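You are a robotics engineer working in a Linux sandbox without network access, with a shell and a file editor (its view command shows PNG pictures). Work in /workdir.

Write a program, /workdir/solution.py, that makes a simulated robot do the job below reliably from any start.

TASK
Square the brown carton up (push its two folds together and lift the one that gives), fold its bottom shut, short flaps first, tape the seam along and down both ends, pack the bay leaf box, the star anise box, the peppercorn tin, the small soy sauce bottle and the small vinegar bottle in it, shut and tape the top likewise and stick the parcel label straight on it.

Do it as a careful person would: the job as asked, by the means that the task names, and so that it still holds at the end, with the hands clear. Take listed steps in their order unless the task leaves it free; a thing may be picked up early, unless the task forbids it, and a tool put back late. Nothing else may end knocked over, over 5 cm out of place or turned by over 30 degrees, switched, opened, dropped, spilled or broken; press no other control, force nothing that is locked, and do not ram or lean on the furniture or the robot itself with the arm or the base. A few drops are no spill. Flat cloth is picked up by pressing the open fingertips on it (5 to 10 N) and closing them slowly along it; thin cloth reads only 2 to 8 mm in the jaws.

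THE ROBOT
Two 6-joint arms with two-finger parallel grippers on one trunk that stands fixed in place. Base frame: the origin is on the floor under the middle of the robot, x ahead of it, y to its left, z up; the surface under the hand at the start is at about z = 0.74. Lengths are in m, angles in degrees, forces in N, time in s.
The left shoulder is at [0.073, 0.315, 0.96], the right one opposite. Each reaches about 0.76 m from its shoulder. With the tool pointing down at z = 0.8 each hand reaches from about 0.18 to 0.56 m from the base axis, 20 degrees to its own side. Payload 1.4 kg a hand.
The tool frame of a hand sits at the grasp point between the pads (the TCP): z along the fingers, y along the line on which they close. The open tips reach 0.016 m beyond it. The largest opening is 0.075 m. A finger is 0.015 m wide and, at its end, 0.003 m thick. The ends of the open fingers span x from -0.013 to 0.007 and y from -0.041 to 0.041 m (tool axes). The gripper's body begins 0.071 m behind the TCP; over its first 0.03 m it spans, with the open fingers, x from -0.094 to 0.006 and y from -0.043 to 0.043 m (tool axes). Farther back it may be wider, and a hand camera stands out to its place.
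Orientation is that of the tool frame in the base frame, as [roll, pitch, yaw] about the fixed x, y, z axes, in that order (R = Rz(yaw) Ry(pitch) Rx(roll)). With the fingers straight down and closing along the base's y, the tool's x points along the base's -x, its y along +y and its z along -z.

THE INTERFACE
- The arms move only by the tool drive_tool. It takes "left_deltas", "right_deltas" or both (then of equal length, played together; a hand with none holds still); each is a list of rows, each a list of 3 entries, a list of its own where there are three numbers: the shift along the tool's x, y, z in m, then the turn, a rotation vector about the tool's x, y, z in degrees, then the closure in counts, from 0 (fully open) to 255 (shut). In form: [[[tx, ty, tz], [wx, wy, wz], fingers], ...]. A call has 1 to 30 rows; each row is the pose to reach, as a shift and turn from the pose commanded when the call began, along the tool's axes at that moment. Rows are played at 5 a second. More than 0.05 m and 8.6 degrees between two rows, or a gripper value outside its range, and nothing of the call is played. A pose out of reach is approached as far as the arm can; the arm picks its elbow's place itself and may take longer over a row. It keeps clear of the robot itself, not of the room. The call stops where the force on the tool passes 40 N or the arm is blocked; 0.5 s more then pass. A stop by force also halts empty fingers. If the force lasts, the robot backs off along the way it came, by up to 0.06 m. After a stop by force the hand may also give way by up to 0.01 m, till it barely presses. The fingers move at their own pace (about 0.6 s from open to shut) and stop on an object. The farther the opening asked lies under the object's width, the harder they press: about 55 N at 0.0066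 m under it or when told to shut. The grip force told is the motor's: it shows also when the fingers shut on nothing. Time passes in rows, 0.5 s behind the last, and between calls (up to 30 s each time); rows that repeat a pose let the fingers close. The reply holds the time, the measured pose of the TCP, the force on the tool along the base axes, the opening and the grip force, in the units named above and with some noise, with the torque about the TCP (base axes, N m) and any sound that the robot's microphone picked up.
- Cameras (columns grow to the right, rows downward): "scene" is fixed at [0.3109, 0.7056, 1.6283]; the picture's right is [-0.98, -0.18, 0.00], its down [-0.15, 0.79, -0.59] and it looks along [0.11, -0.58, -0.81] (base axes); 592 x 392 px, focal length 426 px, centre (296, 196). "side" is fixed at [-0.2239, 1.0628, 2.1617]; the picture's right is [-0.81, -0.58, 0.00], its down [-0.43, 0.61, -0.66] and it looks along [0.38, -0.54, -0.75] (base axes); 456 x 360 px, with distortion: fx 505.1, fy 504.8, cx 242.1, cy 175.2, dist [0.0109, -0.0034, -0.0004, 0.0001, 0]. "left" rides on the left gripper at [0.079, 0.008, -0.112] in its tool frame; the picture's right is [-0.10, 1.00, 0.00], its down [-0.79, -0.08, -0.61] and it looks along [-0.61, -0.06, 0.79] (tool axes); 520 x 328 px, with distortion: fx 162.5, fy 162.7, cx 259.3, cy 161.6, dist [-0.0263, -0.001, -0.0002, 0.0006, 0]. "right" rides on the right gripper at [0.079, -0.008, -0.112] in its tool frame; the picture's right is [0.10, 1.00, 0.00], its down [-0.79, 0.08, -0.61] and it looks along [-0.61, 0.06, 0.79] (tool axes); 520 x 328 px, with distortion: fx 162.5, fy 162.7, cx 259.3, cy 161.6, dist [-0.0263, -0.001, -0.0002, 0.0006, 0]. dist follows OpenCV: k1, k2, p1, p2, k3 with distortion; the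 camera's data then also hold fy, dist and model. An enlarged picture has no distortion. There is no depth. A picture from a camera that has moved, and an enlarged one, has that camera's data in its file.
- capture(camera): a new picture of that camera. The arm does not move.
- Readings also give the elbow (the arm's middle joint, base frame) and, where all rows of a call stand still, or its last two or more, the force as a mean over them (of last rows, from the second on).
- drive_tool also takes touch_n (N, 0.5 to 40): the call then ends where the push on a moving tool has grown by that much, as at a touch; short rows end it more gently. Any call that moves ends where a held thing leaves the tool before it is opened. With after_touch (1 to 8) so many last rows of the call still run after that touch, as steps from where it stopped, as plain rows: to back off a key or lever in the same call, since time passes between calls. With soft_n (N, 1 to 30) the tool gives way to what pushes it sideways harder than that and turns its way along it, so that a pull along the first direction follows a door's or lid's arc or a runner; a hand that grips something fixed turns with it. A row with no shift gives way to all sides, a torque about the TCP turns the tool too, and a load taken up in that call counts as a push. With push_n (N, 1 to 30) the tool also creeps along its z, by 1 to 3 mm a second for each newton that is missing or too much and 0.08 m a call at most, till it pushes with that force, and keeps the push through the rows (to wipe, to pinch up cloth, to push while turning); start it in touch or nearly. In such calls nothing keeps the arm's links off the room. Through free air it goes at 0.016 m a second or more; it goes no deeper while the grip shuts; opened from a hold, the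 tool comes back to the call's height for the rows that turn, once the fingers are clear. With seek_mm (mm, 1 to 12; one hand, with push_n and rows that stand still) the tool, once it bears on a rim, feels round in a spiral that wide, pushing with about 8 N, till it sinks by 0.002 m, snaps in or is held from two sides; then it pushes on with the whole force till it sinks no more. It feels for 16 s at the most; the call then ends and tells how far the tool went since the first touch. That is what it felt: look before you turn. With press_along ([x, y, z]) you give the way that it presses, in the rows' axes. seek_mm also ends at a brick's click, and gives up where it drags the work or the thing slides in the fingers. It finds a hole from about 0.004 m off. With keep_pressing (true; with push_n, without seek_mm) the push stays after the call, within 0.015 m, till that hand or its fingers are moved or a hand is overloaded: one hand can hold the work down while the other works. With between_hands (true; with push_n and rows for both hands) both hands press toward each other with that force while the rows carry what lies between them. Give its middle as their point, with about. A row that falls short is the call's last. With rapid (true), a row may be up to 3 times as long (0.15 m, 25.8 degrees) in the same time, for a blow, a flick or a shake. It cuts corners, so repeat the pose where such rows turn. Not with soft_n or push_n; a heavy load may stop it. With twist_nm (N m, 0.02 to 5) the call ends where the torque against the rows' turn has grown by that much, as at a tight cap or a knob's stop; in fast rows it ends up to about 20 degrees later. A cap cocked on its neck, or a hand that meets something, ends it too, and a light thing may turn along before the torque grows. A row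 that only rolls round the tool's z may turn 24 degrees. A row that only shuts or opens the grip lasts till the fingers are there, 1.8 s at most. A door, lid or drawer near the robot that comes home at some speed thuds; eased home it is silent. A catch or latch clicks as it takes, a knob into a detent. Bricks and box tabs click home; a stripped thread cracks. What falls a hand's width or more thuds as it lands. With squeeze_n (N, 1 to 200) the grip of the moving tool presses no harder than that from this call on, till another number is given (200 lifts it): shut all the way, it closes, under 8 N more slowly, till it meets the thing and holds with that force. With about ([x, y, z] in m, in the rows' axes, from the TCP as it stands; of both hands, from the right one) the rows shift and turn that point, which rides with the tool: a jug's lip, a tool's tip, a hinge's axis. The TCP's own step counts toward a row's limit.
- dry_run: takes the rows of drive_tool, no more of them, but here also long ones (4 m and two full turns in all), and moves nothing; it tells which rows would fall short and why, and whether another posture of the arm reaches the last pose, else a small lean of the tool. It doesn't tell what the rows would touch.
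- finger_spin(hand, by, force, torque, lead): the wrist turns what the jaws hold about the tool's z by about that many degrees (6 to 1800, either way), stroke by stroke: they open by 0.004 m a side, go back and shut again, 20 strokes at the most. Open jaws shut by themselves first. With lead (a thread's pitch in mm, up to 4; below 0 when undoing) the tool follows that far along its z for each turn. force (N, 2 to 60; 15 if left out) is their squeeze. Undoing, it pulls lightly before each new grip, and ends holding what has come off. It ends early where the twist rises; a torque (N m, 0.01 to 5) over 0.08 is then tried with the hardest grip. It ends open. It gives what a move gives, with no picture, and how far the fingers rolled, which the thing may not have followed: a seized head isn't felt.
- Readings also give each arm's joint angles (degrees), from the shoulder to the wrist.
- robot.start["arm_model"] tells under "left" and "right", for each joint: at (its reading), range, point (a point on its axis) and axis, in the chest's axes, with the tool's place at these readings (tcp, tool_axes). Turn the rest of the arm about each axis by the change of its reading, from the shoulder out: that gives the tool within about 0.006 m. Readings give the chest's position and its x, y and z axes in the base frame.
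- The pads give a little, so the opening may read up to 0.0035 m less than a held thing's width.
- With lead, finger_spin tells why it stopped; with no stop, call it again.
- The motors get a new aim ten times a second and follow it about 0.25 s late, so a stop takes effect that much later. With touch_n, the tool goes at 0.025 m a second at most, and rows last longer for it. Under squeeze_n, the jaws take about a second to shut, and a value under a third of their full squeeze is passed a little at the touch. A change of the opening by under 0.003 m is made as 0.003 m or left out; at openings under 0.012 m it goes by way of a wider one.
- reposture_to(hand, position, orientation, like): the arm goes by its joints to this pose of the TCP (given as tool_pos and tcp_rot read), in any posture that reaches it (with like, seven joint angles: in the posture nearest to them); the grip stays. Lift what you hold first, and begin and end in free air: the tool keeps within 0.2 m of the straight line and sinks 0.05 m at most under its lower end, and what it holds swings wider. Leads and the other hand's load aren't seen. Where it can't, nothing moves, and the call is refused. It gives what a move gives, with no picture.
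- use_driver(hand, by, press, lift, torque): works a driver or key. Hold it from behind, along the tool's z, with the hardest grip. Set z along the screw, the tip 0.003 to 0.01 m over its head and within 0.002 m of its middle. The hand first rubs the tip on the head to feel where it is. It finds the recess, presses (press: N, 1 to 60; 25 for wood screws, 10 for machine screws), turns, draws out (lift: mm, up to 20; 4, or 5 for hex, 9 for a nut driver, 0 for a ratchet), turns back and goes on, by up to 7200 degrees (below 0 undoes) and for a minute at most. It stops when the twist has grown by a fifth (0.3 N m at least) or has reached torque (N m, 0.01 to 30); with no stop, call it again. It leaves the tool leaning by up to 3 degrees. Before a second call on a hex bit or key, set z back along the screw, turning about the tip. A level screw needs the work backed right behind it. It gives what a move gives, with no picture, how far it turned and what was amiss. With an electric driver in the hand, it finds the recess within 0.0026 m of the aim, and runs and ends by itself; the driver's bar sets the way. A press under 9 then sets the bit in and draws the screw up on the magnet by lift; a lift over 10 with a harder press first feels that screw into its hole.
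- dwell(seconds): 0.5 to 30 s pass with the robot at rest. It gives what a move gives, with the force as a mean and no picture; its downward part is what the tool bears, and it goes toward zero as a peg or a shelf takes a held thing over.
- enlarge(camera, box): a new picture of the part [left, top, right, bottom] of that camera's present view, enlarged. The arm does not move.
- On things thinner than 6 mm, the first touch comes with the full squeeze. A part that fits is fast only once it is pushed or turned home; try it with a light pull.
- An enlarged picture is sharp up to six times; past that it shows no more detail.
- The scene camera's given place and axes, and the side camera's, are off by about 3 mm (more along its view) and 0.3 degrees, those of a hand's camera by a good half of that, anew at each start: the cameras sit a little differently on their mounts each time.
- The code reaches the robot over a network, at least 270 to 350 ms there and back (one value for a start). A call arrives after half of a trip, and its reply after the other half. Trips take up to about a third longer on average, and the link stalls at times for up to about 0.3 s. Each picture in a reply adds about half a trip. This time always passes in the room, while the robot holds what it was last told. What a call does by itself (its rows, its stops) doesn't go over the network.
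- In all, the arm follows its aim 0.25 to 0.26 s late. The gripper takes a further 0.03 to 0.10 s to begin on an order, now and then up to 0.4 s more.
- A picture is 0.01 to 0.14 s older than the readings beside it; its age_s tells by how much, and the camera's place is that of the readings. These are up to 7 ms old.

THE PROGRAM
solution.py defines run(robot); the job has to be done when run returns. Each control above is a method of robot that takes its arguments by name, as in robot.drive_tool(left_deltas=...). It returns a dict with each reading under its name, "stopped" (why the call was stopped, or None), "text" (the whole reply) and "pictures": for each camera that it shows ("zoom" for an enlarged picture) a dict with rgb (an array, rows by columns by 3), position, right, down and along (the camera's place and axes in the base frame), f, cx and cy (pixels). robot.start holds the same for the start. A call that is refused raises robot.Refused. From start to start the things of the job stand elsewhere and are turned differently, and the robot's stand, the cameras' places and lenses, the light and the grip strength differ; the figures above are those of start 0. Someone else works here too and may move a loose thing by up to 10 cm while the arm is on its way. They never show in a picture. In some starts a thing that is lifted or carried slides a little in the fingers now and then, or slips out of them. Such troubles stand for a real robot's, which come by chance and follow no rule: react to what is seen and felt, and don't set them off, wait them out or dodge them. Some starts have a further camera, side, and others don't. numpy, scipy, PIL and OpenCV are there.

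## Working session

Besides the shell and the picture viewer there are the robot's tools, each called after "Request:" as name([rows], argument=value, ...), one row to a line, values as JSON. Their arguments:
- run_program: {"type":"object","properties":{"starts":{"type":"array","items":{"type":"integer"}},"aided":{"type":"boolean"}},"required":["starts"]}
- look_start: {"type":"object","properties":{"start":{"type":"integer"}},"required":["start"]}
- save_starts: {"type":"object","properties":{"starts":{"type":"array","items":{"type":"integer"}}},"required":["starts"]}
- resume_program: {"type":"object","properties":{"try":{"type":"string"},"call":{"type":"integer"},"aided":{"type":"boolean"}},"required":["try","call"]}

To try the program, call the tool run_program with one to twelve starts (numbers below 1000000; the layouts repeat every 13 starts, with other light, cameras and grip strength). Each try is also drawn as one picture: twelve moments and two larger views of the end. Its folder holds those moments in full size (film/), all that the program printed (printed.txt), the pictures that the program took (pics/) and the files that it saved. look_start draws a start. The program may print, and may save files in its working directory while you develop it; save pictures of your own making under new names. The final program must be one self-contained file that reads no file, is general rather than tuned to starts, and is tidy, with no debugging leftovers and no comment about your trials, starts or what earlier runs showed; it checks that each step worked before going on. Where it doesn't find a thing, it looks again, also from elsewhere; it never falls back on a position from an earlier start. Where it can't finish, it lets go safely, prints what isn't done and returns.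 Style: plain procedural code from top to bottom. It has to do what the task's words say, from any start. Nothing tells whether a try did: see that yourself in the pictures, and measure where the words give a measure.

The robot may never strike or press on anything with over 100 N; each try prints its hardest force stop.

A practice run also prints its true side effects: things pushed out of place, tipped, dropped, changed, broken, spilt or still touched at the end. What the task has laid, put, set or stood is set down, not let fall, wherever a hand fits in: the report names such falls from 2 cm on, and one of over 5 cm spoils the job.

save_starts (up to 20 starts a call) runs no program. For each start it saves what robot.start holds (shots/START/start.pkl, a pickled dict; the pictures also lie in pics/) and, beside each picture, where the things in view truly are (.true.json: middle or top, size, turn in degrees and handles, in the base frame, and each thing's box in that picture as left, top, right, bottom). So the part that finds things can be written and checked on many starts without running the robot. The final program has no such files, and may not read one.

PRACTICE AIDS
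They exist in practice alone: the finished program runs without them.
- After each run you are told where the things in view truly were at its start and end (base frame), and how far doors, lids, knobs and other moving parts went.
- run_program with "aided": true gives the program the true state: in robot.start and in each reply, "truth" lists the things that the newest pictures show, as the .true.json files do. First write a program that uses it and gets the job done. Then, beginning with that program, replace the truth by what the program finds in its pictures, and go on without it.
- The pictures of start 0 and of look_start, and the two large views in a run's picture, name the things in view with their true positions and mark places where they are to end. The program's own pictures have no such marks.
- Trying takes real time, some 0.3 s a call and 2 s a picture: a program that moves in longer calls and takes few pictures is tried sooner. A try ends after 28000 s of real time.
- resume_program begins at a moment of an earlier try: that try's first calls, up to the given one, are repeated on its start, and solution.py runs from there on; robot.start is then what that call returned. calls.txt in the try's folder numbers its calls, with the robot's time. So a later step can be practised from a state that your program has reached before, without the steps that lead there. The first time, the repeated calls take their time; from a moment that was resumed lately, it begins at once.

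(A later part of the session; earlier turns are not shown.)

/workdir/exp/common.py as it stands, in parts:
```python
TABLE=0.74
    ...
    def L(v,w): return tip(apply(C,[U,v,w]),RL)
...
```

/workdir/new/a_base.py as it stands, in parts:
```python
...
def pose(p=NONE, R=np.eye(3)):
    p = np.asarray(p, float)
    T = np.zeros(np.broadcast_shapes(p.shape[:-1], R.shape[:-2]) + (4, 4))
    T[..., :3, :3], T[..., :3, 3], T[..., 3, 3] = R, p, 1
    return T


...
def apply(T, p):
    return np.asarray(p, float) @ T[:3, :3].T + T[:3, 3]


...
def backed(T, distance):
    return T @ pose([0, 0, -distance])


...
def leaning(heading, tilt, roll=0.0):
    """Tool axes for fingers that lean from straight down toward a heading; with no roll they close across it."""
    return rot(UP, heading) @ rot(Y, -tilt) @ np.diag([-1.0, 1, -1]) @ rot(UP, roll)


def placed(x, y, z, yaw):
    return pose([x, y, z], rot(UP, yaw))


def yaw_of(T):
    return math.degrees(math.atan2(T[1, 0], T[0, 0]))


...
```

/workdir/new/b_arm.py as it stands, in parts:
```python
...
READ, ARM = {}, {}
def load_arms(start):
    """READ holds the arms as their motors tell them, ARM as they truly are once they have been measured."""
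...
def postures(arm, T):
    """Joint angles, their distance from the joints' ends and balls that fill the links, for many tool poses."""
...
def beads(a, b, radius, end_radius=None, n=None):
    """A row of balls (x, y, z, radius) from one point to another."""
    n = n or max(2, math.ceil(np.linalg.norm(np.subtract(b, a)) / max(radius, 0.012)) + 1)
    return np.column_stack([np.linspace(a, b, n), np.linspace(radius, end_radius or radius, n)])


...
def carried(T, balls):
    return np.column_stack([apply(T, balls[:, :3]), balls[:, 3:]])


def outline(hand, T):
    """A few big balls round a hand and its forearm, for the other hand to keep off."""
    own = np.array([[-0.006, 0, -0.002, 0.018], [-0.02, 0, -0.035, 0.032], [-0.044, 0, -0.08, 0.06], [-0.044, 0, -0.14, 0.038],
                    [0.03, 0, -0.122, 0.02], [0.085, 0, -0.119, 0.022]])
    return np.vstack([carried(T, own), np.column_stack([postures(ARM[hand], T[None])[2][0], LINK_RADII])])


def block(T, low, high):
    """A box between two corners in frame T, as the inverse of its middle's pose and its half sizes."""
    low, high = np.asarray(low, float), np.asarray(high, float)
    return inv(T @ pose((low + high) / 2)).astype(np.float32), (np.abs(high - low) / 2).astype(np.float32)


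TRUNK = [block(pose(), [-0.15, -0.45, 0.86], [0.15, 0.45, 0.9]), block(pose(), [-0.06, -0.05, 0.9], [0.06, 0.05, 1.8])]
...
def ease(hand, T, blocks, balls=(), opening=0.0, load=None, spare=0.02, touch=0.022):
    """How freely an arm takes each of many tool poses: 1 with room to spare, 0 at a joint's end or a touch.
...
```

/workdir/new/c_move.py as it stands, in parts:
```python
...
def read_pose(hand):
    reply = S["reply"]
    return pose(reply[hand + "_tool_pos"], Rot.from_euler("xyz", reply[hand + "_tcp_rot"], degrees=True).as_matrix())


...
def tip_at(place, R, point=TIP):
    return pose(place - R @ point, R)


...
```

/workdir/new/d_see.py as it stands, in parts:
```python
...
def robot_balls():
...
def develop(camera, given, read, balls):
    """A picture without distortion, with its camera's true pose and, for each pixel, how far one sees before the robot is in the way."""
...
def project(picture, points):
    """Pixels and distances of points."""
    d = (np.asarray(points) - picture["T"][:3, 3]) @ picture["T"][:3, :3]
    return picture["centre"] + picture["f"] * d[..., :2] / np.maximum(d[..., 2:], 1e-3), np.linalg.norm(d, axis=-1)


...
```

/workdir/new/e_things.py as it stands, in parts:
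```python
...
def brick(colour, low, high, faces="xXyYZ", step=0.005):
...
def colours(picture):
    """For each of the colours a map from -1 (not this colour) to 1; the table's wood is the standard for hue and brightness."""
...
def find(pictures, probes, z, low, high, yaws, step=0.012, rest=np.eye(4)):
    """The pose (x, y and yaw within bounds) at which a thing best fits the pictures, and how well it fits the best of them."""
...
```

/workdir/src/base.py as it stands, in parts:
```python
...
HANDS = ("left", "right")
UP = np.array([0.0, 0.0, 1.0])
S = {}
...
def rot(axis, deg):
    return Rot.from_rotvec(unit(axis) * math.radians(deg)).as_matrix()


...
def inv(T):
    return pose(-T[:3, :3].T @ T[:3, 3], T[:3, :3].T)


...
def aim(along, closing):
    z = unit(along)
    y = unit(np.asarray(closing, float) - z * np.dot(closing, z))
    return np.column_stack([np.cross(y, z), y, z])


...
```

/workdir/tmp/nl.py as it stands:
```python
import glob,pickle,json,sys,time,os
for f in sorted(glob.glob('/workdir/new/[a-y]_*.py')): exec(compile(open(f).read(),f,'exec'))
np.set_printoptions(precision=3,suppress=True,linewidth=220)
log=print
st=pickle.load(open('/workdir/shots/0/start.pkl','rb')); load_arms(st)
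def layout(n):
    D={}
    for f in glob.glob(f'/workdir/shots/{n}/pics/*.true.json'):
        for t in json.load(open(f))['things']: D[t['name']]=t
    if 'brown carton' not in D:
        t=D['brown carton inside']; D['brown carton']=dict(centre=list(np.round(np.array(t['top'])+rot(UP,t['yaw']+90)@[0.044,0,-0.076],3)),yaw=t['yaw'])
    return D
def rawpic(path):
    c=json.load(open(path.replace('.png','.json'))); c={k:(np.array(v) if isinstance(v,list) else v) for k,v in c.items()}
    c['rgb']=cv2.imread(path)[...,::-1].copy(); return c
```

View /workdir/tmp/o.jpg

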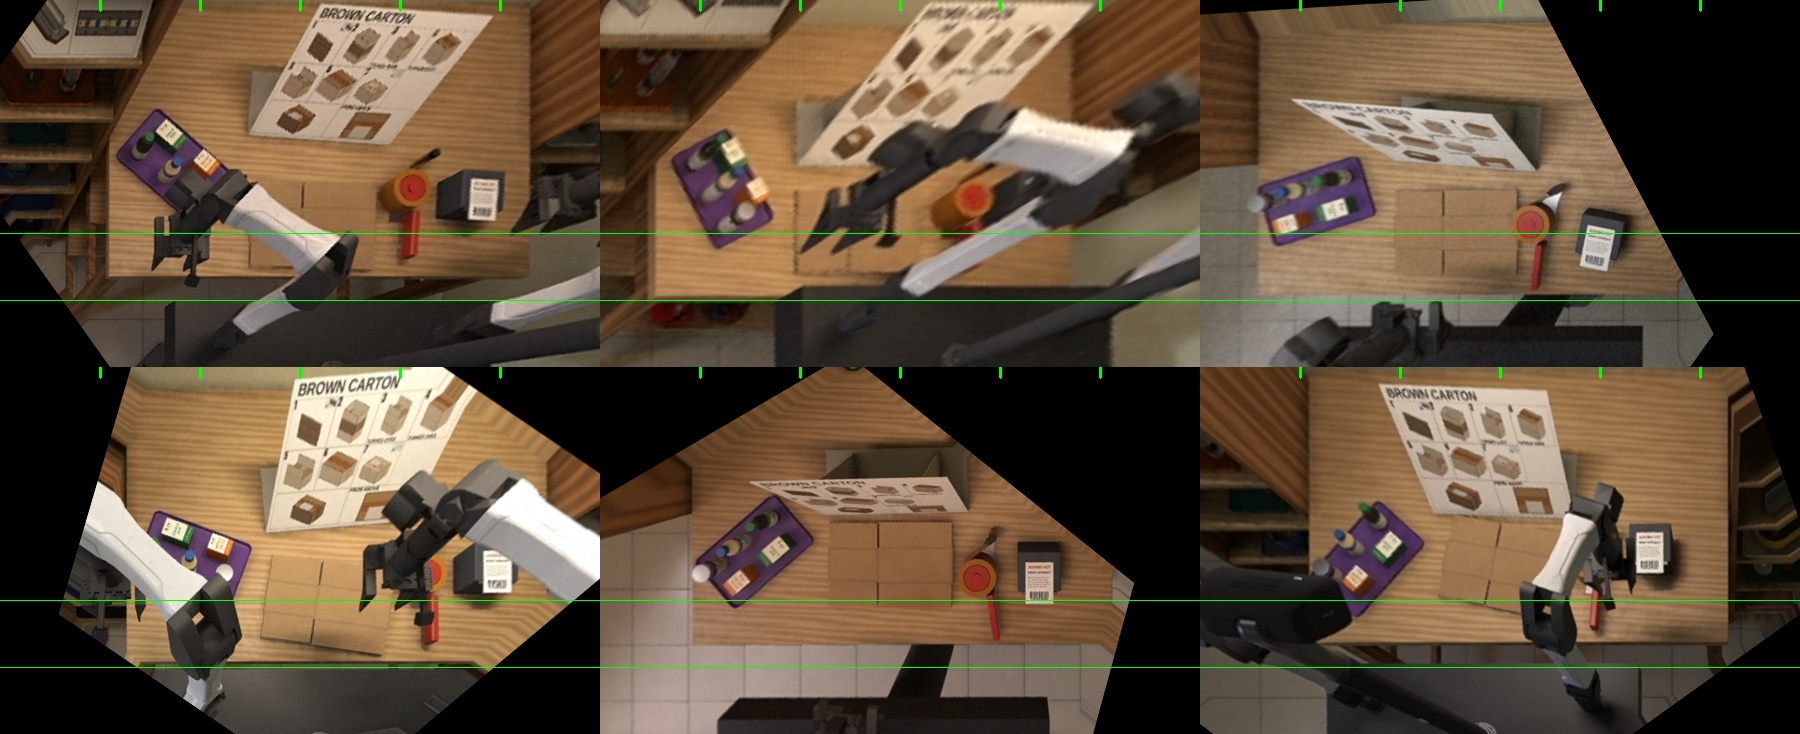

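```bash
cd /workdir; cat > new/f_shapes.py <<'E'
# ---------------------------------------------------------------- the shapes of carton and tape gun

HALF = np.array([0.075, 0.11, 0.0505])
CARD, FLAP, SHORT_FLAP = 0.0035, 0.076, 0.0735
FLAPS = {"left": Y, "right": -Y, "far": X, "near": -X}
OPEN = dict.fromkeys(FLAPS, 0.0)
SHUT = dict.fromkeys(FLAPS, 90.0)
ON_FLAPS, ON_SIDE, ON_BOTTOM = HALF[2] + FLAP, HALF[0] + CARD, HALF[2] + CARD


def flap_frame(name, angle, end=1):
    """A frame on a flap's hinge, in the carton's frame: x along the hinge, y out of the flap's outer face, z toward its free edge."""
    out, up = FLAPS[name], end * UP
    z, y = cos(angle) * up - sin(angle) * out, cos(angle) * out + sin(angle) * up
    return pose(out * HALF + up * (HALF[2] - CARD * (name in HANDS)), np.column_stack([np.cross(y, z), y, z]))


def panels(upper, lower):
    """The walls and flaps of the squared carton, by name, each as a frame and two corners."""
    parts = {}
    for name in FLAPS:
        wide, long, inset = (HALF[0], SHORT_FLAP, CARD) if name in HANDS else (HALF[1], FLAP, 0)
        parts[name + " wall"] = flap_frame(name, 0), [-wide, 0, 2 * (inset - HALF[2])], [wide, CARD, 0]
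        parts[name] = flap_frame(name, upper[name]), [0.003 - wide, 0, 0], [wide - 0.003, CARD, long]
        parts[name + " below"] = flap_frame(name, lower[name], -1), [0.003 - wide, 0, 0], [wide - 0.003, CARD, long]
    return parts


def carton_blocks(B, upper, lower, but=None):
    return [block(B @ F, low, high) for name, (F, low, high) in panels(upper, lower).items() if name != but]


def flap_grip(name, angle, along, slant, flip, deep, tilt=0.0):
    """The tool's pose, in the carton's frame, for pinching a flap with fingers that slant along its free edge."""
    R = rot(X, -tilt) @ aim([-sin(slant), 0, -cos(slant)], flip * Y)
    return flap_frame(name, angle) @ pose([along, CARD / 2, FLAP - deep], R)


def tipped(xy, yaw, tip, lift=0.0, closed=ON_FLAPS):
    """The carton resting on the table, from lying with its upper flaps toward the robot (tip 0) to standing (tip 90)."""
    return pose([*xy, TABLE + closed * sin(tip) + ON_SIDE * cos(tip) + lift], rot(UP, yaw) @ rot(Y, tip - 90))


ROLLER, ROLLER_RADIUS = np.array([0.1415, -0.0505, 0.0]), 0.012
GUN_WEIGHT, GUN_MIDDLE, GUN_LYING = 4.0, np.array([0.02, 0.0, 0.0]), TABLE + 0.029
GUN_BALLS = np.vstack([beads([-0.14, -0.017, 0], [-0.04, -0.017, 0], 0.017), [[*(HUB + 0.027 * rot(UP, a)[0]), 0.029] for a in range(0, 360, 60)],
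                       beads(ROLLER - 0.017 * UP, ROLLER + 0.017 * UP, ROLLER_RADIUS, n=3), beads([0.105, -0.025, -0.011], [0.105, -0.025, 0.011], 0.018, n=2)])
CARRYING = pose([-0.066, -0.017, -0.003], leaning(0, 30))
WORKING = pose([-0.066, -0.017, -0.003], leaning(0, 10, 180))


def gun_blocks(G):
    return [block(G, [-0.1535, -0.028, -0.018], [-0.026, -0.006, 0.018]), block(G, [-0.03, -0.045, -0.029], [0.092, 0.063, 0.029]),
            block(G, [0.09, -0.063, -0.029], [0.154, -0.01, 0.029])]


def rolling(y, z, slope):
    """The gun, in the carton's frame, with its roller over the seam at y and z and its handle rising at a slope toward +y."""
    R = rot(UP, -90) @ rot(Y, slope) @ rot(X, 90)
    return pose([0, y, z] - R @ ROLLER, R)


E
cat >> tmp/nl.py <<'E'
LAY=pickle.load(open('/workdir/tmp/L.pkl','rb'))
def lay_things(n):
    D=LAY[n]; t=D['brown carton']; C=placed(*t['centre'][:2],TABLE,t['yaw']+90); TH={'carton':C}
    g=D.get('red tape gun'); TH['gun']=placed(*g['centre'][:2],GUN_LYING,g['yaw']) if g else C@placed(0,-0.345,0.029,0)
    l=D['parcel label']; TH['label']=placed(*l['centre'][:2],0.815,l['yaw'])
    TH['board']=C@placed(0.35,-0.10,0.133,0)@BOARD
    for k,gd in GOODS.items():
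        if k in D: TH[k]=placed(*D[k]['centre'][:2],0.744+gd['size'][2]/2,D[k]['yaw'])
    return TH
def lay_blocks(TH,but=()):
    bl=[block(pose(),[0.2,-1,0.6],[1.2,1,TABLE]),block(TH['label'],[-0.06,-0.03,-0.075],[0.06,0.087,0.0]),block(TH['label'],[-0.038,-0.057,-0.002],[0.038,0,0.0]),block(TH['board'],[-0.16,-0.21,-0.05],[0.16,0.21,0.003])]
    bl[-1]=block(TH['board'],[-0.21,-0.16,-0.05],[0.21,0.16,0.003])
    if 'gun' not in but: bl+=gun_blocks(TH['gun'])
    return bl+[block(TH[k],-g['size']/2,g['size']/2) for k,g in GOODS.items() if k in TH and k not in but]
E
cat > tmp/su.py <<'E'
exec(open('/workdir/tmp/nl.py').read())
print(BOARD, apply(lay_things(0)['board'],[[0.21,0.16,0],[0.21,-0.16,0]]))
W=(0.41,0.0,8); res={}
opts=[(h,al,sl,fl,t0) for h in HANDS for al in (0.0,0.03,0.05,0.07) for sl in (30,45,55,65,75) for fl in (1,-1) for t0 in (0,10,20,30)]
for n in range(13):
    TH=lay_things(n); C=TH['carton']; room=lay_blocks(TH,['gun']); sc={}
    for h in HANDS:
        O=[o for o in opts if o[0]==h]; s=-SIDE[h]; tot=np.ones(len(O))
        for k in (-1,0,0.25,0.5,0.75,1):
            u=max(k,0); B=tipped(C[:2,3]+u*(np.array(W[:2])-C[:2,3]),yaw_of(C)+u*(W[2]-yaw_of(C)),90*u,0.01*(u>0))
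            T=np.array([B@(pose([0,0,0.05]) if k<0 else pose())@flap_grip('far',0,s*al,s*sl,fl,0.012,t0*(1-u)) for _,al,sl,fl,t0 in O])
            tot=np.minimum(tot,np.minimum(ease(h,T,room,(),0.04 if k<=0 else 0.004),ease(h,T,carton_blocks(B,OPEN,OPEN,'far'),(),0.04 if k<=0 else 0.004,spare=0.012,touch=0.0)))
        sc.update(zip(O,tot))
    res[n]=sc; top=sorted(sc,key=lambda o:-sc[o])[:3]; print(n,C[:2,3],[(o,round(sc[o],2)) for o in top])
for o in sorted(opts,key=lambda o:-np.mean([min(res[n][o],0.6) for n in res]))[:8]: print(o,np.round([res[n][o] for n in res],2))
E
python3 tmp/su.py | sed 's/np.float64//g'
```

```text
[[ 0.     0.643 -0.766  0.   ]
 [-1.     0.     0.     0.   ]
 [ 0.     0.766  0.643  0.   ]
 [ 0.     0.     0.     1.   ]] [[ 0.866 -0.271  0.996]
 [ 0.661 -0.267  0.75 ]]
0 [0.419 0.047] [(('right', 0.0, 65, -1, 30), (0.16)), (('right', 0.03, 65, -1, 30), (0.15)), (('right', 0.05, 65, -1, 30), (0.14))]
1 [0.515 0.101] [(('right', 0.03, 65, -1, 30), (0.78)), (('right', 0.05, 65, -1, 30), (0.76)), (('right', 0.03, 55, -1, 30), (0.75))]
2 [0.51 0.1 ] [(('right', 0.03, 65, -1, 30), (0.77)), (('right', 0.05, 65, -1, 30), (0.75)), (('right', 0.03, 55, -1, 30), (0.75))]
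3 [0.409 0.2  ] [(('right', 0.0, 75, -1, 30), (-0.05)), (('right', 0.03, 75, -1, 30), (-0.05)), (('right', 0.05, 75, -1, 30), (-0.05))]
4 [0.389 0.051] [(('right', 0.05, 45, 1, 30), (-0.33)), (('right', 0.07, 45, 1, 30), (-0.51)), (('left', 0.0, 65, 1, 30), (-0.52))]
5 [0.398 0.   ] [(('left', 0.07, 30, 1, 30), (0.01)), (('left', 0.03, 45, 1, 30), (-0.14)), (('left', 0.05, 30, 1, 30), (-0.15))]
6 [ 0.407 -0.001] [(('right', 0.0, 30, 1, 30), (-0.1)), (('right', 0.0, 65, -1, 30), (-0.11)), (('right', 0.05, 45, -1, 30), (-0.14))]
7 [0.388 0.051] [(('left', 0.07, 65, -1, 30), (-0.5)), (('right', 0.03, 30, 1, 10), (-0.56)), (('right', 0.05, 55, 1, 30), (-0.59))]
8 [0.409 0.2  ] [(('right', 0.0, 75, -1, 30), (-0.05)), (('right', 0.03, 75, -1, 30), (-0.05)), (('right', 0.05, 75, -1, 30), (-0.05))]
9 [ 0.487 -0.004] [(('left', 0.0, 45, 1, 30), (0.79)), (('left', 0.0, 55, 1, 30), (0.74)), (('left', 0.0, 45, 1, 20), (0.72))]
10 [0.409 0.05 ] [(('right', 0.0, 65, -1, 30), (-0.12)), (('right', 0.03, 65, -1, 30), (-0.12)), (('right', 0.05, 65, -1, 30), (-0.12))]
11 [0.46 0.15] [(('right', 0.03, 65, -1, 30), (0.79)), (('right', 0.05, 65, -1, 30), (0.76)), (('right', 0.03, 55, -1, 30), (0.75))]
12 [0.505 0.056] [(('right', 0.03, 55, -1, 30), (0.75)), (('right', 0.03, 65, -1, 30), (0.75)), (('right', 0.0, 55, -1, 20), (0.74))]
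('right', 0.0, 65, -1, 30) [ 0.16  0.73  0.73 -0.12 -0.79 -0.79 -0.11 -0.81 -0.12  0.69 -0.12  0.73  0.73]
('right', 0.03, 65, -1, 30) [ 0.15  0.78  0.77 -0.12 -0.79 -0.79 -0.31 -0.86 -0.12  0.6  -0.12  0.79  0.75]
('right', 0.05, 65, -1, 30) [ 0.14  0.76  0.75 -0.12 -0.79 -0.79 -0.55 -0.88 -0.12  0.44 -0.12  0.76  0.72]
('right', 0.0, 55, -1, 30) [ 0.11  0.74  0.74 -0.32 -0.91 -0.47 -0.33 -0.93 -0.32  0.7  -0.32  0.74  0.74]
('right', 0.03, 55, -1, 30) [ 0.08  0.75  0.75 -0.32 -0.81 -0.81 -0.29 -0.93 -0.32  0.62 -0.32  0.75  0.75]
('right', 0.05, 55, -1, 30) [ 0.07  0.73  0.73 -0.32 -0.72 -0.93 -0.38 -0.93 -0.32  0.42 -0.32  0.73  0.73]
('right', 0.07, 65, -1, 30) [ 0.    0.44  0.44 -0.12 -0.79 -0.51 -0.77 -0.91 -0.12  0.3  -0.12  0.44  0.44]
('right', 0.07, 55, -1, 30) [ 0.06  0.68  0.68 -0.32 -0.64 -1.09 -0.63 -0.93 -0.32  0.25 -0.32  0.68  0.68]
```

```bash
cd /workdir; cat > tmp/su.py <<'E'
exec(open('/workdir/tmp/nl.py').read())
W=(0.41,0.0,8); res={}
opts=[(h,al,sl,fl,t0) for h in HANDS for al in (-0.03,0.0,0.03,0.06) for sl in (0,15,30,45,60,70) for fl in (1,-1) for t0 in (20,30,40)]
room=[block(pose(),[0.2,-1,0.6],[1.2,1,TABLE])]
cases=[(x,y,w) for x in (0.39,0.41,0.43) for y,w in ((0,0),(0.05,0),(0.2,0),(0.05,15),(0,-15))]
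for n in cases:
    C=placed(n[0],n[1],TABLE,n[2]); sc={}
    for h in HANDS:
        O=[o for o in opts if o[0]==h]; s=-SIDE[h]; tot=np.ones(len(O))
        for k in (-1,0,0.5,0.75,1):
            u=max(k,0); B=tipped(C[:2,3]+u*(np.array(W[:2])-C[:2,3]),yaw_of(C)+u*(W[2]-yaw_of(C)),90*u,0.01*(u>0))
            T=np.array([backed(B@flap_grip('far',0,s*al,s*sl,fl,0.014,t0*(u==0)),0.06*(k<0)) for _,al,sl,fl,t0 in O])
            tot=np.minimum(tot,np.minimum(ease(h,T,room,(),0.05 if k<=0 else 0.004),ease(h,T,carton_blocks(B,OPEN,OPEN,'far'),(),0.05 if k<=0 else 0.004,spare=0.012,touch=0.0)))
        sc.update(zip(O,tot))
    res[n]=sc; print(n,[(o,round(sc[o],2)) for t in (20,30,40) for o in [max((o for o in sc if o[4]==t),key=sc.get)]])
E
python3 tmp/su.py | sed 's/np.float64//g'
```

```text
(0.39, 0, 0) [(('right', -0.03, 45, 1, 20), (-0.27)), (('left', 0.06, 30, 1, 30), (0.61)), (('left', 0.06, 30, 1, 40), (0.72))]
(0.39, 0.05, 0) [(('right', -0.03, 45, 1, 20), (0.16)), (('left', 0.03, 30, 1, 30), (0.38)), (('left', 0.03, 30, 1, 40), (0.69))]
(0.39, 0.2, 0) [(('right', -0.03, 45, 1, 20), (-0.1)), (('right', 0.0, 60, -1, 30), (0.63)), (('right', 0.0, 60, -1, 40), (0.83))]
(0.39, 0.05, 15) [(('right', -0.03, 45, 1, 20), (0.26)), (('right', -0.03, 45, 1, 30), (0.46)), (('left', 0.0, 45, 1, 40), (0.72))]
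(0.39, 0, -15) [(('left', 0.06, 60, 1, 20), (-0.3)), (('left', 0.03, 70, 1, 30), (0.45)), (('left', 0.03, 30, 1, 40), (0.68))]
(0.41, 0, 0) [(('right', -0.03, 30, 1, 20), (0.2)), (('left', 0.03, 30, 1, 30), (0.69)), (('left', 0.06, 30, 1, 40), (0.72))]
(0.41, 0.05, 0) [(('right', 0.0, 30, 1, 20), (0.27)), (('right', 0.0, 60, -1, 30), (0.53)), (('left', 0.03, 30, 1, 40), (0.69))]
(0.41, 0.2, 0) [(('right', 0.0, 70, -1, 20), (0.05)), (('right', 0.0, 60, -1, 30), (0.83)), (('right', 0.0, 60, -1, 40), (0.83))]
(0.41, 0.05, 15) [(('right', -0.03, 45, 1, 20), (0.46)), (('left', 0.0, 45, 1, 30), (0.67)), (('left', 0.0, 45, 1, 40), (0.73))]
(0.41, 0, -15) [(('left', 0.03, 70, 1, 20), (0.1)), (('left', 0.03, 70, 1, 30), (0.67)), (('left', 0.03, 60, 1, 40), (0.69))]
(0.43, 0, 0) [(('left', 0.03, 30, 1, 20), (0.35)), (('left', 0.03, 30, 1, 30), (0.69)), (('left', 0.06, 30, 1, 40), (0.72))]
(0.43, 0.05, 0) [(('right', 0.0, 30, 1, 20), (0.27)), (('right', 0.0, 60, -1, 30), (0.66)), (('right', 0.0, 60, -1, 40), (0.71))]
(0.43, 0.2, 0) [(('right', 0.0, 60, -1, 20), (0.58)), (('right', 0.0, 60, -1, 30), (0.83)), (('right', 0.0, 60, -1, 40), (0.83))]
(0.43, 0.05, 15) [(('right', -0.03, 45, 1, 20), (0.46)), (('left', 0.06, 30, 1, 30), (0.72)), (('right', 0.03, 70, -1, 40), (0.77))]
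(0.43, 0, -15) [(('left', 0.03, 70, 1, 20), (0.48)), (('left', 0.06, 60, 1, 30), (0.67)), (('left', 0.03, 60, 1, 40), (0.73))]
```

```bash
cd /workdir; cat > tmp/tp.py <<'E'
exec(open('/workdir/tmp/nl.py').read())
LOAD=carried(inv(WORKING),GUN_BALLS)
def holder(x,y,head,lean,roll): return tip_at(np.array([x,y,ON_BOTTOM]),leaning(head,lean,roll))
def judge(B,room,H1,H2,A=(86,75,50,36),verbose=False):
    own=carton_blocks(B,SHUT,OPEN if B[2,3]>0.83 else SHUT)
    first=[rolling(-0.165,0,A[0]),rolling(-0.1255,0,A[0]),rolling(-0.1255,0.066,A[0]),rolling(-0.05,0.066,A[1]),rolling(0.0,0.066,A[1])]
    second=[rolling(0.0,0.066,A[1]),rolling(0.06,0.066,A[2]),rolling(0.12,0.066,A[3]),rolling(0.1255,0.0,A[3]),rolling(0.16,0.01,A[3])]
    T=B@np.array(first+second)@WORKING
    a=np.minimum(ease('right',T,room,(),0.022,LOAD),ease('right',T,own,(),0.022))
    out=[a.min()]
    if a.min()<0.1: return [a.min(),-1,-1],None,None
    picks=[]
    for H,Ts,w in ((H1,T[:5],0.045),(H2,T[5:],0.0)):
        balls=np.vstack([np.vstack([outline('right',t),carried(t,LOAD)]) for t in Ts]); P=B@np.array([holder(*h) for h in H])
        s=ease('left',P,room+own,balls,w); out.append(s.max()); picks.append(H[s.argmax()])
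    if verbose: print(a.round(2))
    return out,picks[0],picks[1]
H1=[(0,0.08,-90+d,l,r-d) for d in (-30,0,30) for l in (25,35,45) for r in (0,180)]
H2=[(0.058,y,h,l,r) for y in (0.0,0.04,0.08) for h in (-90,-120,-150,180,150) for l in (20,35,48) for r in range(-180,180,45)]
if __name__=='__main__':
  for n,z in ((0,ON_FLAPS),(0,ON_BOTTOM),(8,ON_FLAPS),(8,ON_BOTTOM)):
    room=lay_blocks(lay_things(n),['gun']); R=[]
    for x in (0.39,0.42,0.45,0.48):
      for y in (-0.1,-0.05,0,0.05):
        for w in (30,40,50,60):
            s,h1,h2=judge(placed(x,y,TABLE+z,w),room,H1,H2); R.append((round(min(s),2),x,y,w,np.round(s,2),h1,h2))
    print(n,z); [print('  ',*r) for r in sorted(R,key=lambda r:-r[0])[:6]]
E
time python3 tmp/tp.py | sed 's/np.float64//g'
```

```text
0 0.1265
   0.13 0.48 -0.1 40 [0.13 0.89 0.88] (0, 0.08, -90, 45, 0) (0.058, 0.08, -120, 48, -45)
   0.04 0.45 -0.1 30 [0.23 0.89 0.04] (0, 0.08, -90, 45, 0) (0.058, 0.08, -120, 48, -180)
   -0.18 0.48 -0.1 30 [ 0.92  0.89 -0.18] (0, 0.08, -90, 45, 0) (0.058, 0.08, -120, 48, -180)
   -1 0.42 -0.1 30 [-0.6 -1.  -1. ] None None
   -1 0.42 -0.05 30 [-0.73 -1.   -1.  ] None None
   -1 0.45 -0.05 30 [ 0.04 -1.   -1.  ] None None
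0 0.054000000000000006
   0.25 0.45 -0.1 30 [0.25 0.89 0.79] (0, 0.08, -90, 45, 0) (0.058, 0.08, -120, 48, -45)
   0.22 0.48 -0.1 30 [0.92 0.89 0.22] (0, 0.08, -90, 45, 0) (0.058, 0.08, -120, 35, -180)
   0.21 0.48 -0.05 30 [0.28 0.89 0.21] (0, 0.08, -90, 45, 0) (0.058, 0.08, -120, 35, -180)
   0.13 0.48 -0.1 40 [0.13 0.89 0.88] (0, 0.08, -90, 45, 0) (0.058, 0.04, -120, 48, -45)
   -1 0.42 -0.1 30 [-0.6 -1.  -1. ] None None
   -1 0.42 -0.05 30 [-0.73 -1.   -1.  ] None None
8 0.1265
   0.13 0.48 -0.1 40 [0.13 0.89 0.88] (0, 0.08, -90, 45, 0) (0.058, 0.08, -120, 48, -45)
   0.04 0.45 -0.1 30 [0.23 0.89 0.04] (0, 0.08, -90, 45, 0) (0.058, 0.08, -120, 48, -180)
   -0.18 0.48 -0.1 30 [ 0.92  0.89 -0.18] (0, 0.08, -90, 45, 0) (0.058, 0.08, -120, 48, -180)
   -1 0.42 -0.1 30 [-0.6 -1.  -1. ] None None
   -1 0.42 -0.05 30 [-0.73 -1.   -1.  ] None None
   -1 0.45 -0.05 30 [ 0.04 -1.   -1.  ] None None
8 0.054000000000000006
   0.25 0.45 -0.1 30 [0.25 0.89 0.79] (0, 0.08, -90, 45, 0) (0.058, 0.08, -120, 48, -45)
   0.22 0.48 -0.1 30 [0.92 0.89 0.22] (0, 0.08, -90, 45, 0) (0.058, 0.08, -120, 35, -180)
   0.21 0.48 -0.05 30 [0.28 0.89 0.21] (0, 0.08, -90, 45, 0) (0.058, 0.08, -120, 35, -180)
   0.13 0.48 -0.1 40 [0.13 0.89 0.88] (0, 0.08, -90, 45, 0) (0.058, 0.04, -120, 48, -45)
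   -1 0.42 -0.1 30 [-0.6 -1.  -1. ] None None
   -1 0.42 -0.05 30 [-0.73 -1.   -1.  ] None None
real	0m2.682s
user	0m2.619s
sys	0m0.069s
```

```bash
cd /workdir; cat > tmp/tp2.py <<'E'
exec(open('/workdir/tmp/tp.py').read().split("if __name__")[0])
for x,y,w in ((0.45,-0.04,50),(0.45,-0.05,30),(0.48,-0.05,40)):
  B=placed(x,y,TABLE+ON_FLAPS,w); print(x,y,w)
  for g in [rolling(-0.165,0,86),rolling(-0.1255,0.066,86),rolling(0,0.066,75),rolling(0.12,0.066,36),rolling(0.1255,0,36),rolling(0.16,0.01,36),rolling(0.1255,0,46)]:
    T=(B@g@WORKING)[None]; q,r,l=postures(ARM['right'],T); print('  ',T[0,:3,3],q[0].round(),r.round(),ease('right',T,[],(),0.022,LOAD).round(2),ease('right',T,[],(),0.022).round(2))
print(ARM['right']['low'],ARM['right']['high'],TRUNK)
E
python3 tmp/tp2.py
```

```text
0.45 -0.04 50
   [ 0.593 -0.156  1.076] [  4.  20.  94.  -9.  45. -14.] [43.] [1.] [1.]
   [ 0.563 -0.131  1.142] [  8.  13.  88.   2.  49. -13.] [47.] [1.] [1.]
   [ 0.436 -0.024  1.142] [ 33.  -8. 111.  -3.  76. -18.] [64.] [1.] [1.]
   [0.246 0.135 1.082] [ 83.   6. 119. -27. 131. -49.] [47.] [-0.95] [-0.95]
   [0.242 0.138 1.016] [ 84.  13. 127. -42. 132. -49.] [46.] [-1.12] [-1.12]
   [0.216 0.16  1.026] [ 88.  16. 120. -38. 136. -48.] [42.] [-2.17] [-2.17]
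   [0.264 0.12  1.039] [ 79.   5. 127. -33. 126. -39.] [48.] [-0.04] [-0.04]
0.45 -0.05 30
   [ 0.545 -0.208  1.076] [  3.   2. 116. -17.  64.  -9.] [59.] [1.] [1.]
   [ 0.525 -0.174  1.142] [  9.  -3. 106.  -2.  70.  -8.] [68.] [1.] [1.]
   [ 0.442 -0.03   1.142] [ 41.  -6. 110.  -3. 104. -13.] [65.] [1.] [1.]
   [0.319 0.184 1.082] [ 78.  29.  87. -16. 146. -46.] [32.] [0.68] [0.68]
   [0.316 0.189 1.016] [ 79.  34.  95. -28. 146. -46.] [32.] [0.6] [0.6]
   [0.299 0.218 1.026] [ 81.  39.  84. -22. 149. -45.] [29.] [0.04] [0.04]
   [0.33  0.164 1.039] [ 76.  26.  99. -23. 142. -35.] [36.] [0.95] [0.95]
0.48 -0.05 40
   [ 0.601 -0.189  1.076] [  2.  17.  98. -12.  53. -12.] [51.] [1.] [1.]
   [ 0.575 -0.159  1.142] [  7.  11.  91.   0.  58. -10.] [56.] [1.] [1.]
   [ 0.469 -0.032  1.142] [ 33.  -3. 107.  -4.  86. -16.] [68.] [1.] [1.]
   [0.31  0.157 1.082] [ 77.  17. 104. -23. 135. -49.] [43.] [0.98] [0.98]
   [0.306 0.162 1.016] [ 78.  24. 111. -37. 135. -48.] [43.] [0.92] [0.92]
   [0.284 0.188 1.026] [ 81.  27. 104. -32. 139. -48.] [39.] [0.08] [0.08]
   [0.324 0.14  1.039] [ 73.  16. 113. -30. 130. -38.] [48.] [1.] [1.]
[-148.  -88.    2.  -88.    2. -118.] [173. 118. 175.  88. 178. 118.] [(array([[ 1.  ,  0.  ,  0.  ,  0.  ],
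       [ 0.  ,  1.  ,  0.  ,  0.  ],
       [ 0.  ,  0.  ,  1.  , -0.88],
       [ 0.  ,  0.  ,  0.  ,  1.  ]], dtype=float32), array([0.15, 0.45, 0.02], dtype=float32)), (array([[ 1.  ,  0.  ,  0.  ,  0.  ],
       [ 0.  ,  1.  ,  0.  ,  0.  ],
       [ 0.  ,  0.  ,  1.  , -1.35],
       [ 0.  ,  0.  ,  0.  ,  1.  ]], dtype=float32), array([0.06, 0.05, 0.45], dtype=float32))]
```

```bash
cd /workdir; cat > tmp/tb.py <<'E'
exec(open('/workdir/tmp/nl.py').read())
def shotpics(n):
    s=pickle.load(open(f'shots/{n}/start.pkl','rb')); load_arms(s); S.clear(); S['reply']=s; S['stands']={c:pose() for c in ('scene','side')}
    return [develop(c,g,read_pose(c) if c in HANDS else None,robot_balls()) for c,g in s['pictures'].items()]
if __name__=='__main__':
  ims=[]; out={}
  def probes(w,h):
    P=np.vstack([brick("white",[-w,-h,-0.001],[w,h,0],"Z",0.015)]+[brick("other",lo,hi,"Z",0.015) for lo,hi in (([-w-0.04,-h,-0.001],[-w,h,0]),([w,-h,-0.001],[w+0.04,h,0]),([-w,h,-0.001],[w,h+0.04,0]),([-w,-h-0.03,-0.001],[w,-h,0]))])
    return P
  for n in range(13):
    P=[p for p in shotpics(n) if p['camera'] not in HANDS]; C=lay_things(n)['carton']
    T,sc=find(P,probes(0.21,0.16),0.873,(0.6,-0.2),(0.95,0.25),np.arange(-15,16,5),0.02,BOARD); b=apply(T,[[0.21,-0.16,0],[-0.21,-0.16,0]])
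    print(n,len(P),round(sc,2),T[:2,3],'rel',apply(inv(C),T[:3,3])[:2],'bottom',b[:,:2].ravel(),round(yaw_of(T)+90-yaw_of(C),1)); out[n]=T
    im=P[-1]['rgb'][...,::-1].copy(); uv=project(P[-1],apply(T,[[0.21,-0.16,0],[0.21,0.16,0],[-0.21,0.16,0],[-0.21,-0.16,0]]))[0]; cv2.polylines(im,[np.int32(uv*16)],1,(0,0,255),1,cv2.LINE_AA,4)
    c=uv.mean(0); r=np.ptp(uv,axis=0).max()*0.65; ims.append(cv2.warpAffine(im,np.array([[1,0,r-c[0]],[0,1,r-c[1]]])*150/r,(300,300)))
  pickle.dump(out,open('tmp/boards.pkl','wb')); ims+=[ims[0]*0]*2
  cv2.imwrite('tmp/o.jpg',np.vstack([np.hstack(ims[i:i+5]) for i in (0,5,10)]))
E
python3 tmp/tb.py
```

```text
0 2 0.58 [ 0.765 -0.066] rel [ 0.348 -0.107] bottom [ 0.633 -0.259  0.694  0.157] -7.4
1 2 0.56 [ 0.753 -0.001] rel [ 0.238 -0.102] bottom [ 0.638 -0.204  0.663  0.215] -3.4
2 2 0.6 [ 0.815 -0.033] rel [ 0.305 -0.133] bottom [ 0.704 -0.239  0.721  0.181] -2.3
3 2 0.41 [0.701 0.106] rel [ 0.292 -0.094] bottom [ 0.61  -0.109  0.586  0.31 ] 3.3
4 2 0.54 [ 0.705 -0.03 ] rel [ 0.311 -0.097] bottom [ 0.552 -0.207  0.659  0.2  ] -17.7
5 2 0.5 [ 0.712 -0.093] rel [ 0.323 -0.048] bottom [ 0.631 -0.312  0.587  0.105] 14.0
6 2 0.51 [ 0.693 -0.07 ] rel [ 0.284 -0.079] bottom [ 0.568 -0.268  0.614  0.15 ] -8.3
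7 2 0.63 [ 0.698 -0.008] rel [ 0.311 -0.054] bottom [ 0.564 -0.2    0.629  0.215] -7.9
8 2 0.57 [0.692 0.089] rel [ 0.283 -0.111] bottom [ 0.56  -0.104  0.62   0.312] -8.3
9 2 0.47 [ 0.783 -0.151] rel [ 0.291 -0.157] bottom [ 0.693 -0.367  0.667  0.053] 1.6
10 2 0.62 [0.695 0.066] rel [0.286 0.016] bottom [ 0.632 -0.159  0.556  0.254] 10.5
11 2 0.62 [0.731 0.007] rel [ 0.271 -0.143] bottom [ 0.586 -0.176  0.677  0.234] -12.5
12 2 0.65 [ 0.71  -0.022] rel [ 0.216 -0.037] bottom [ 0.603 -0.229  0.612  0.19 ] 9.8
```

View /workdir/tmp/o.jpg

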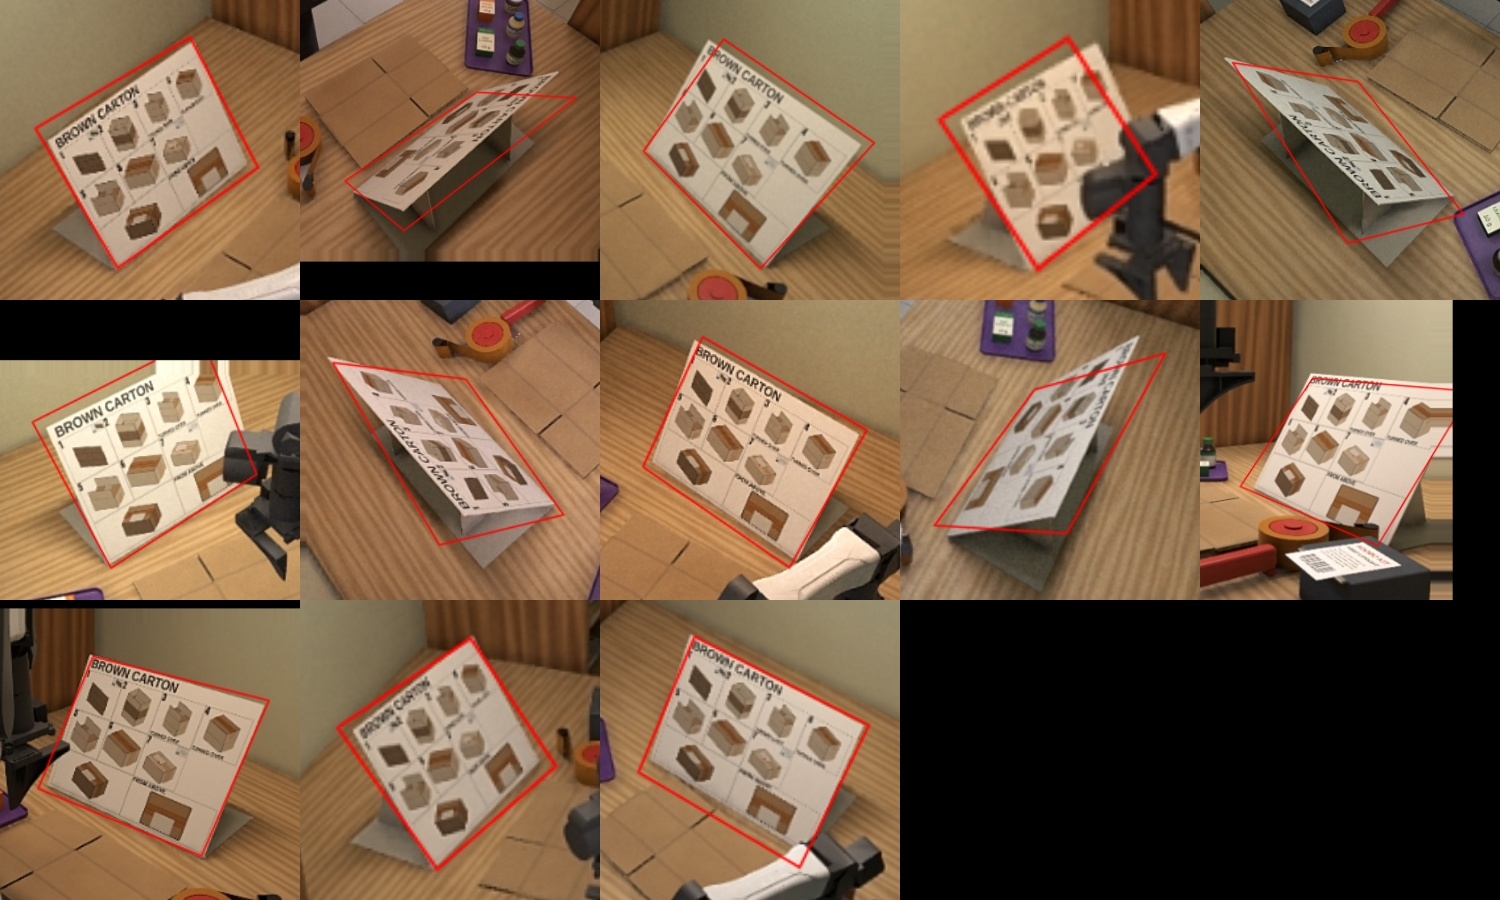

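```bash
cd /workdir; cat > tmp/tb2.py <<'E'
exec(open('/workdir/tmp/tb.py').read().split("if __name__")[0])
PP=[[p for p in shotpics(n) if p['camera'] not in HANDS] for n in range(13)]
for P in PP:
    for p in P: S.pop('wood',None); colours(p)
def probes(w,h):
    e=0.012
    parts=[brick("white",lo,hi,"Z",0.008) for lo,hi in (([-w,0,-0.001],[e-w,h,0]),([w-e,0,-0.001],[w,h,0]),([-w,h-e,-0.001],[w,h,0]),([-w,0,-0.001],[w,e,0]))]
    e=0.02
    return np.vstack(parts+[brick("white",[-w,0,-0.001],[w,h,0],"Z",0.02)*[1,1,1,1,1,1,0.3,1]]+[brick("other",lo,hi,"Z",0.01) for lo,hi in (([-w-e,0,-0.001],[-w,h,0]),([w,0,-0.001],[w+e,h,0]),([-w,h,-0.001],[w,h+e,0]),([-w,-e,-0.001],[w,0,0]))])
for lean in (55,60,65,70):
  for w,h in ((0.2,0.29),(0.21,0.297),(0.21,0.32)):
    rest=pose(NONE,aim([-sin(lean),0,cos(lean)],UP)); R=[find(P,probes(w,h),0.745,(0.52,-0.2),(0.8,0.2),np.arange(-10,11,10),0.025,rest) for P in PP[0:13:2]]
    print(lean,w,h,np.mean([r[1] for r in R]).round(3),np.round([r[1] for r in R],2))
E
time python3 tmp/tb2.py
```

```text
55 0.2 0.29 0.563 [0.62 0.53 0.54 0.59 0.56 0.51 0.6 ]
55 0.21 0.297 0.678 [0.71 0.68 0.68 0.65 0.64 0.61 0.77]
55 0.21 0.32 0.551 [0.54 0.57 0.51 0.51 0.52 0.58 0.64]
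60 0.2 0.29 0.564 [0.6  0.51 0.59 0.55 0.54 0.61 0.56]
60 0.21 0.297 0.732 [0.83 0.72 0.66 0.66 0.68 0.84 0.75]
60 0.21 0.32 0.662 [0.62 0.63 0.78 0.58 0.74 0.66 0.63]
65 0.2 0.29 0.53 [0.54 0.52 0.54 0.52 0.58 0.51 0.49]
65 0.21 0.297 0.587 [0.67 0.63 0.55 0.52 0.52 0.59 0.62]
65 0.21 0.32 0.627 [0.69 0.6  0.62 0.45 0.65 0.61 0.75]
70 0.2 0.29 0.523 [0.47 0.43 0.6  0.51 0.55 0.55 0.55]
70 0.21 0.297 0.646 [0.55 0.48 1.   1.   0.44 0.44 0.61]
70 0.21 0.32 0.719 [0.7  0.65 0.81 1.   0.68 0.53 0.66]
real	0m28.382s
user	0m27.968s
sys	0m0.313s
```

```bash
cd /workdir; cat > tmp/tb3.py <<'E'
exec(open('/workdir/tmp/tb2.py').read().split("for lean in")[0])
for lean,w,h in ((58,0.21,0.303),(60,0.21,0.305),(60,0.21,0.31),(62,0.21,0.31),(60,0.214,0.305)):
    rest=pose(NONE,aim([-sin(lean),0,cos(lean)],UP)); R=[find(P,probes(w,h),0.745,(0.52,-0.2),(0.8,0.2),np.arange(-12,13,6),0.02,rest) for P in PP]
    print(lean,w,h,np.mean([r[1] for r in R]).round(3),np.round([r[1] for r in R],2))
    if (lean,w,h)==(60,0.21,0.305):
        for n,(T,s) in enumerate(R):
            C=lay_things(n)['carton']; print('  ',n,T[:2,3],round(yaw_of(T)+90,1),'rel',apply(inv(C),T[:3,3])[:2],round(yaw_of(T)+90-yaw_of(C),1))
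        pickle.dump([r[0] for r in R],open('tmp/boards.pkl','wb'))
E
time python3 tmp/tb3.py
```

```text
58 0.21 0.303 0.73 [0.75 0.69 0.71 0.65 0.67 0.71 0.67 0.67 0.74 1.   0.72 0.71 0.8 ]
60 0.21 0.305 0.749 [0.77 0.7  0.71 0.81 0.73 0.82 0.59 0.76 0.79 0.66 0.77 0.78 0.83]
   0 [ 0.676 -0.049] -4.0 rel [ 0.259 -0.092] -3.0
   1 [0.663 0.005] 1.4 rel [ 0.148 -0.096] 1.4
   2 [ 0.722 -0.027] -1.7 rel [ 0.212 -0.127] -1.7
   3 [0.613 0.09 ] -0.5 rel [ 0.204 -0.11 ] -0.5
   4 [ 0.62  -0.045] -4.8 rel [ 0.226 -0.108] -7.8
   5 [ 0.617 -0.105] 4.7 rel [ 0.232 -0.073] 12.7
   6 [ 0.613 -0.088] 1.4 rel [ 0.203 -0.094] -0.6
   7 [0.624 0.003] -9.3 rel [ 0.237 -0.044] -8.3
   8 [0.604 0.098] -4.3 rel [ 0.195 -0.102] -4.3
   9 [ 0.686 -0.175] -0.0 rel [ 0.193 -0.178] -2.0
   10 [0.602 0.041] 7.0 rel [ 0.193 -0.009] 7.0
   11 [0.65  0.034] -8.2 rel [ 0.19  -0.116] -8.2
   12 [ 0.646 -0.015] -2.1 rel [ 0.152 -0.043] 8.9
60 0.21 0.31 0.747 [0.73 0.76 0.75 0.78 0.78 0.75 0.68 0.77 0.77 0.75 0.68 0.75 0.77]
62 0.21 0.31 0.687 [0.76 0.66 0.64 0.6  0.72 0.7  0.5  0.82 0.65 0.66 0.68 0.77 0.77]
60 0.214 0.305 0.77 [0.77 0.7  0.73 0.78 0.73 0.81 0.63 0.71 0.78 1.   0.77 0.78 0.82]
real	0m28.216s
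user	0m27.623s
sys	0m0.503s
```

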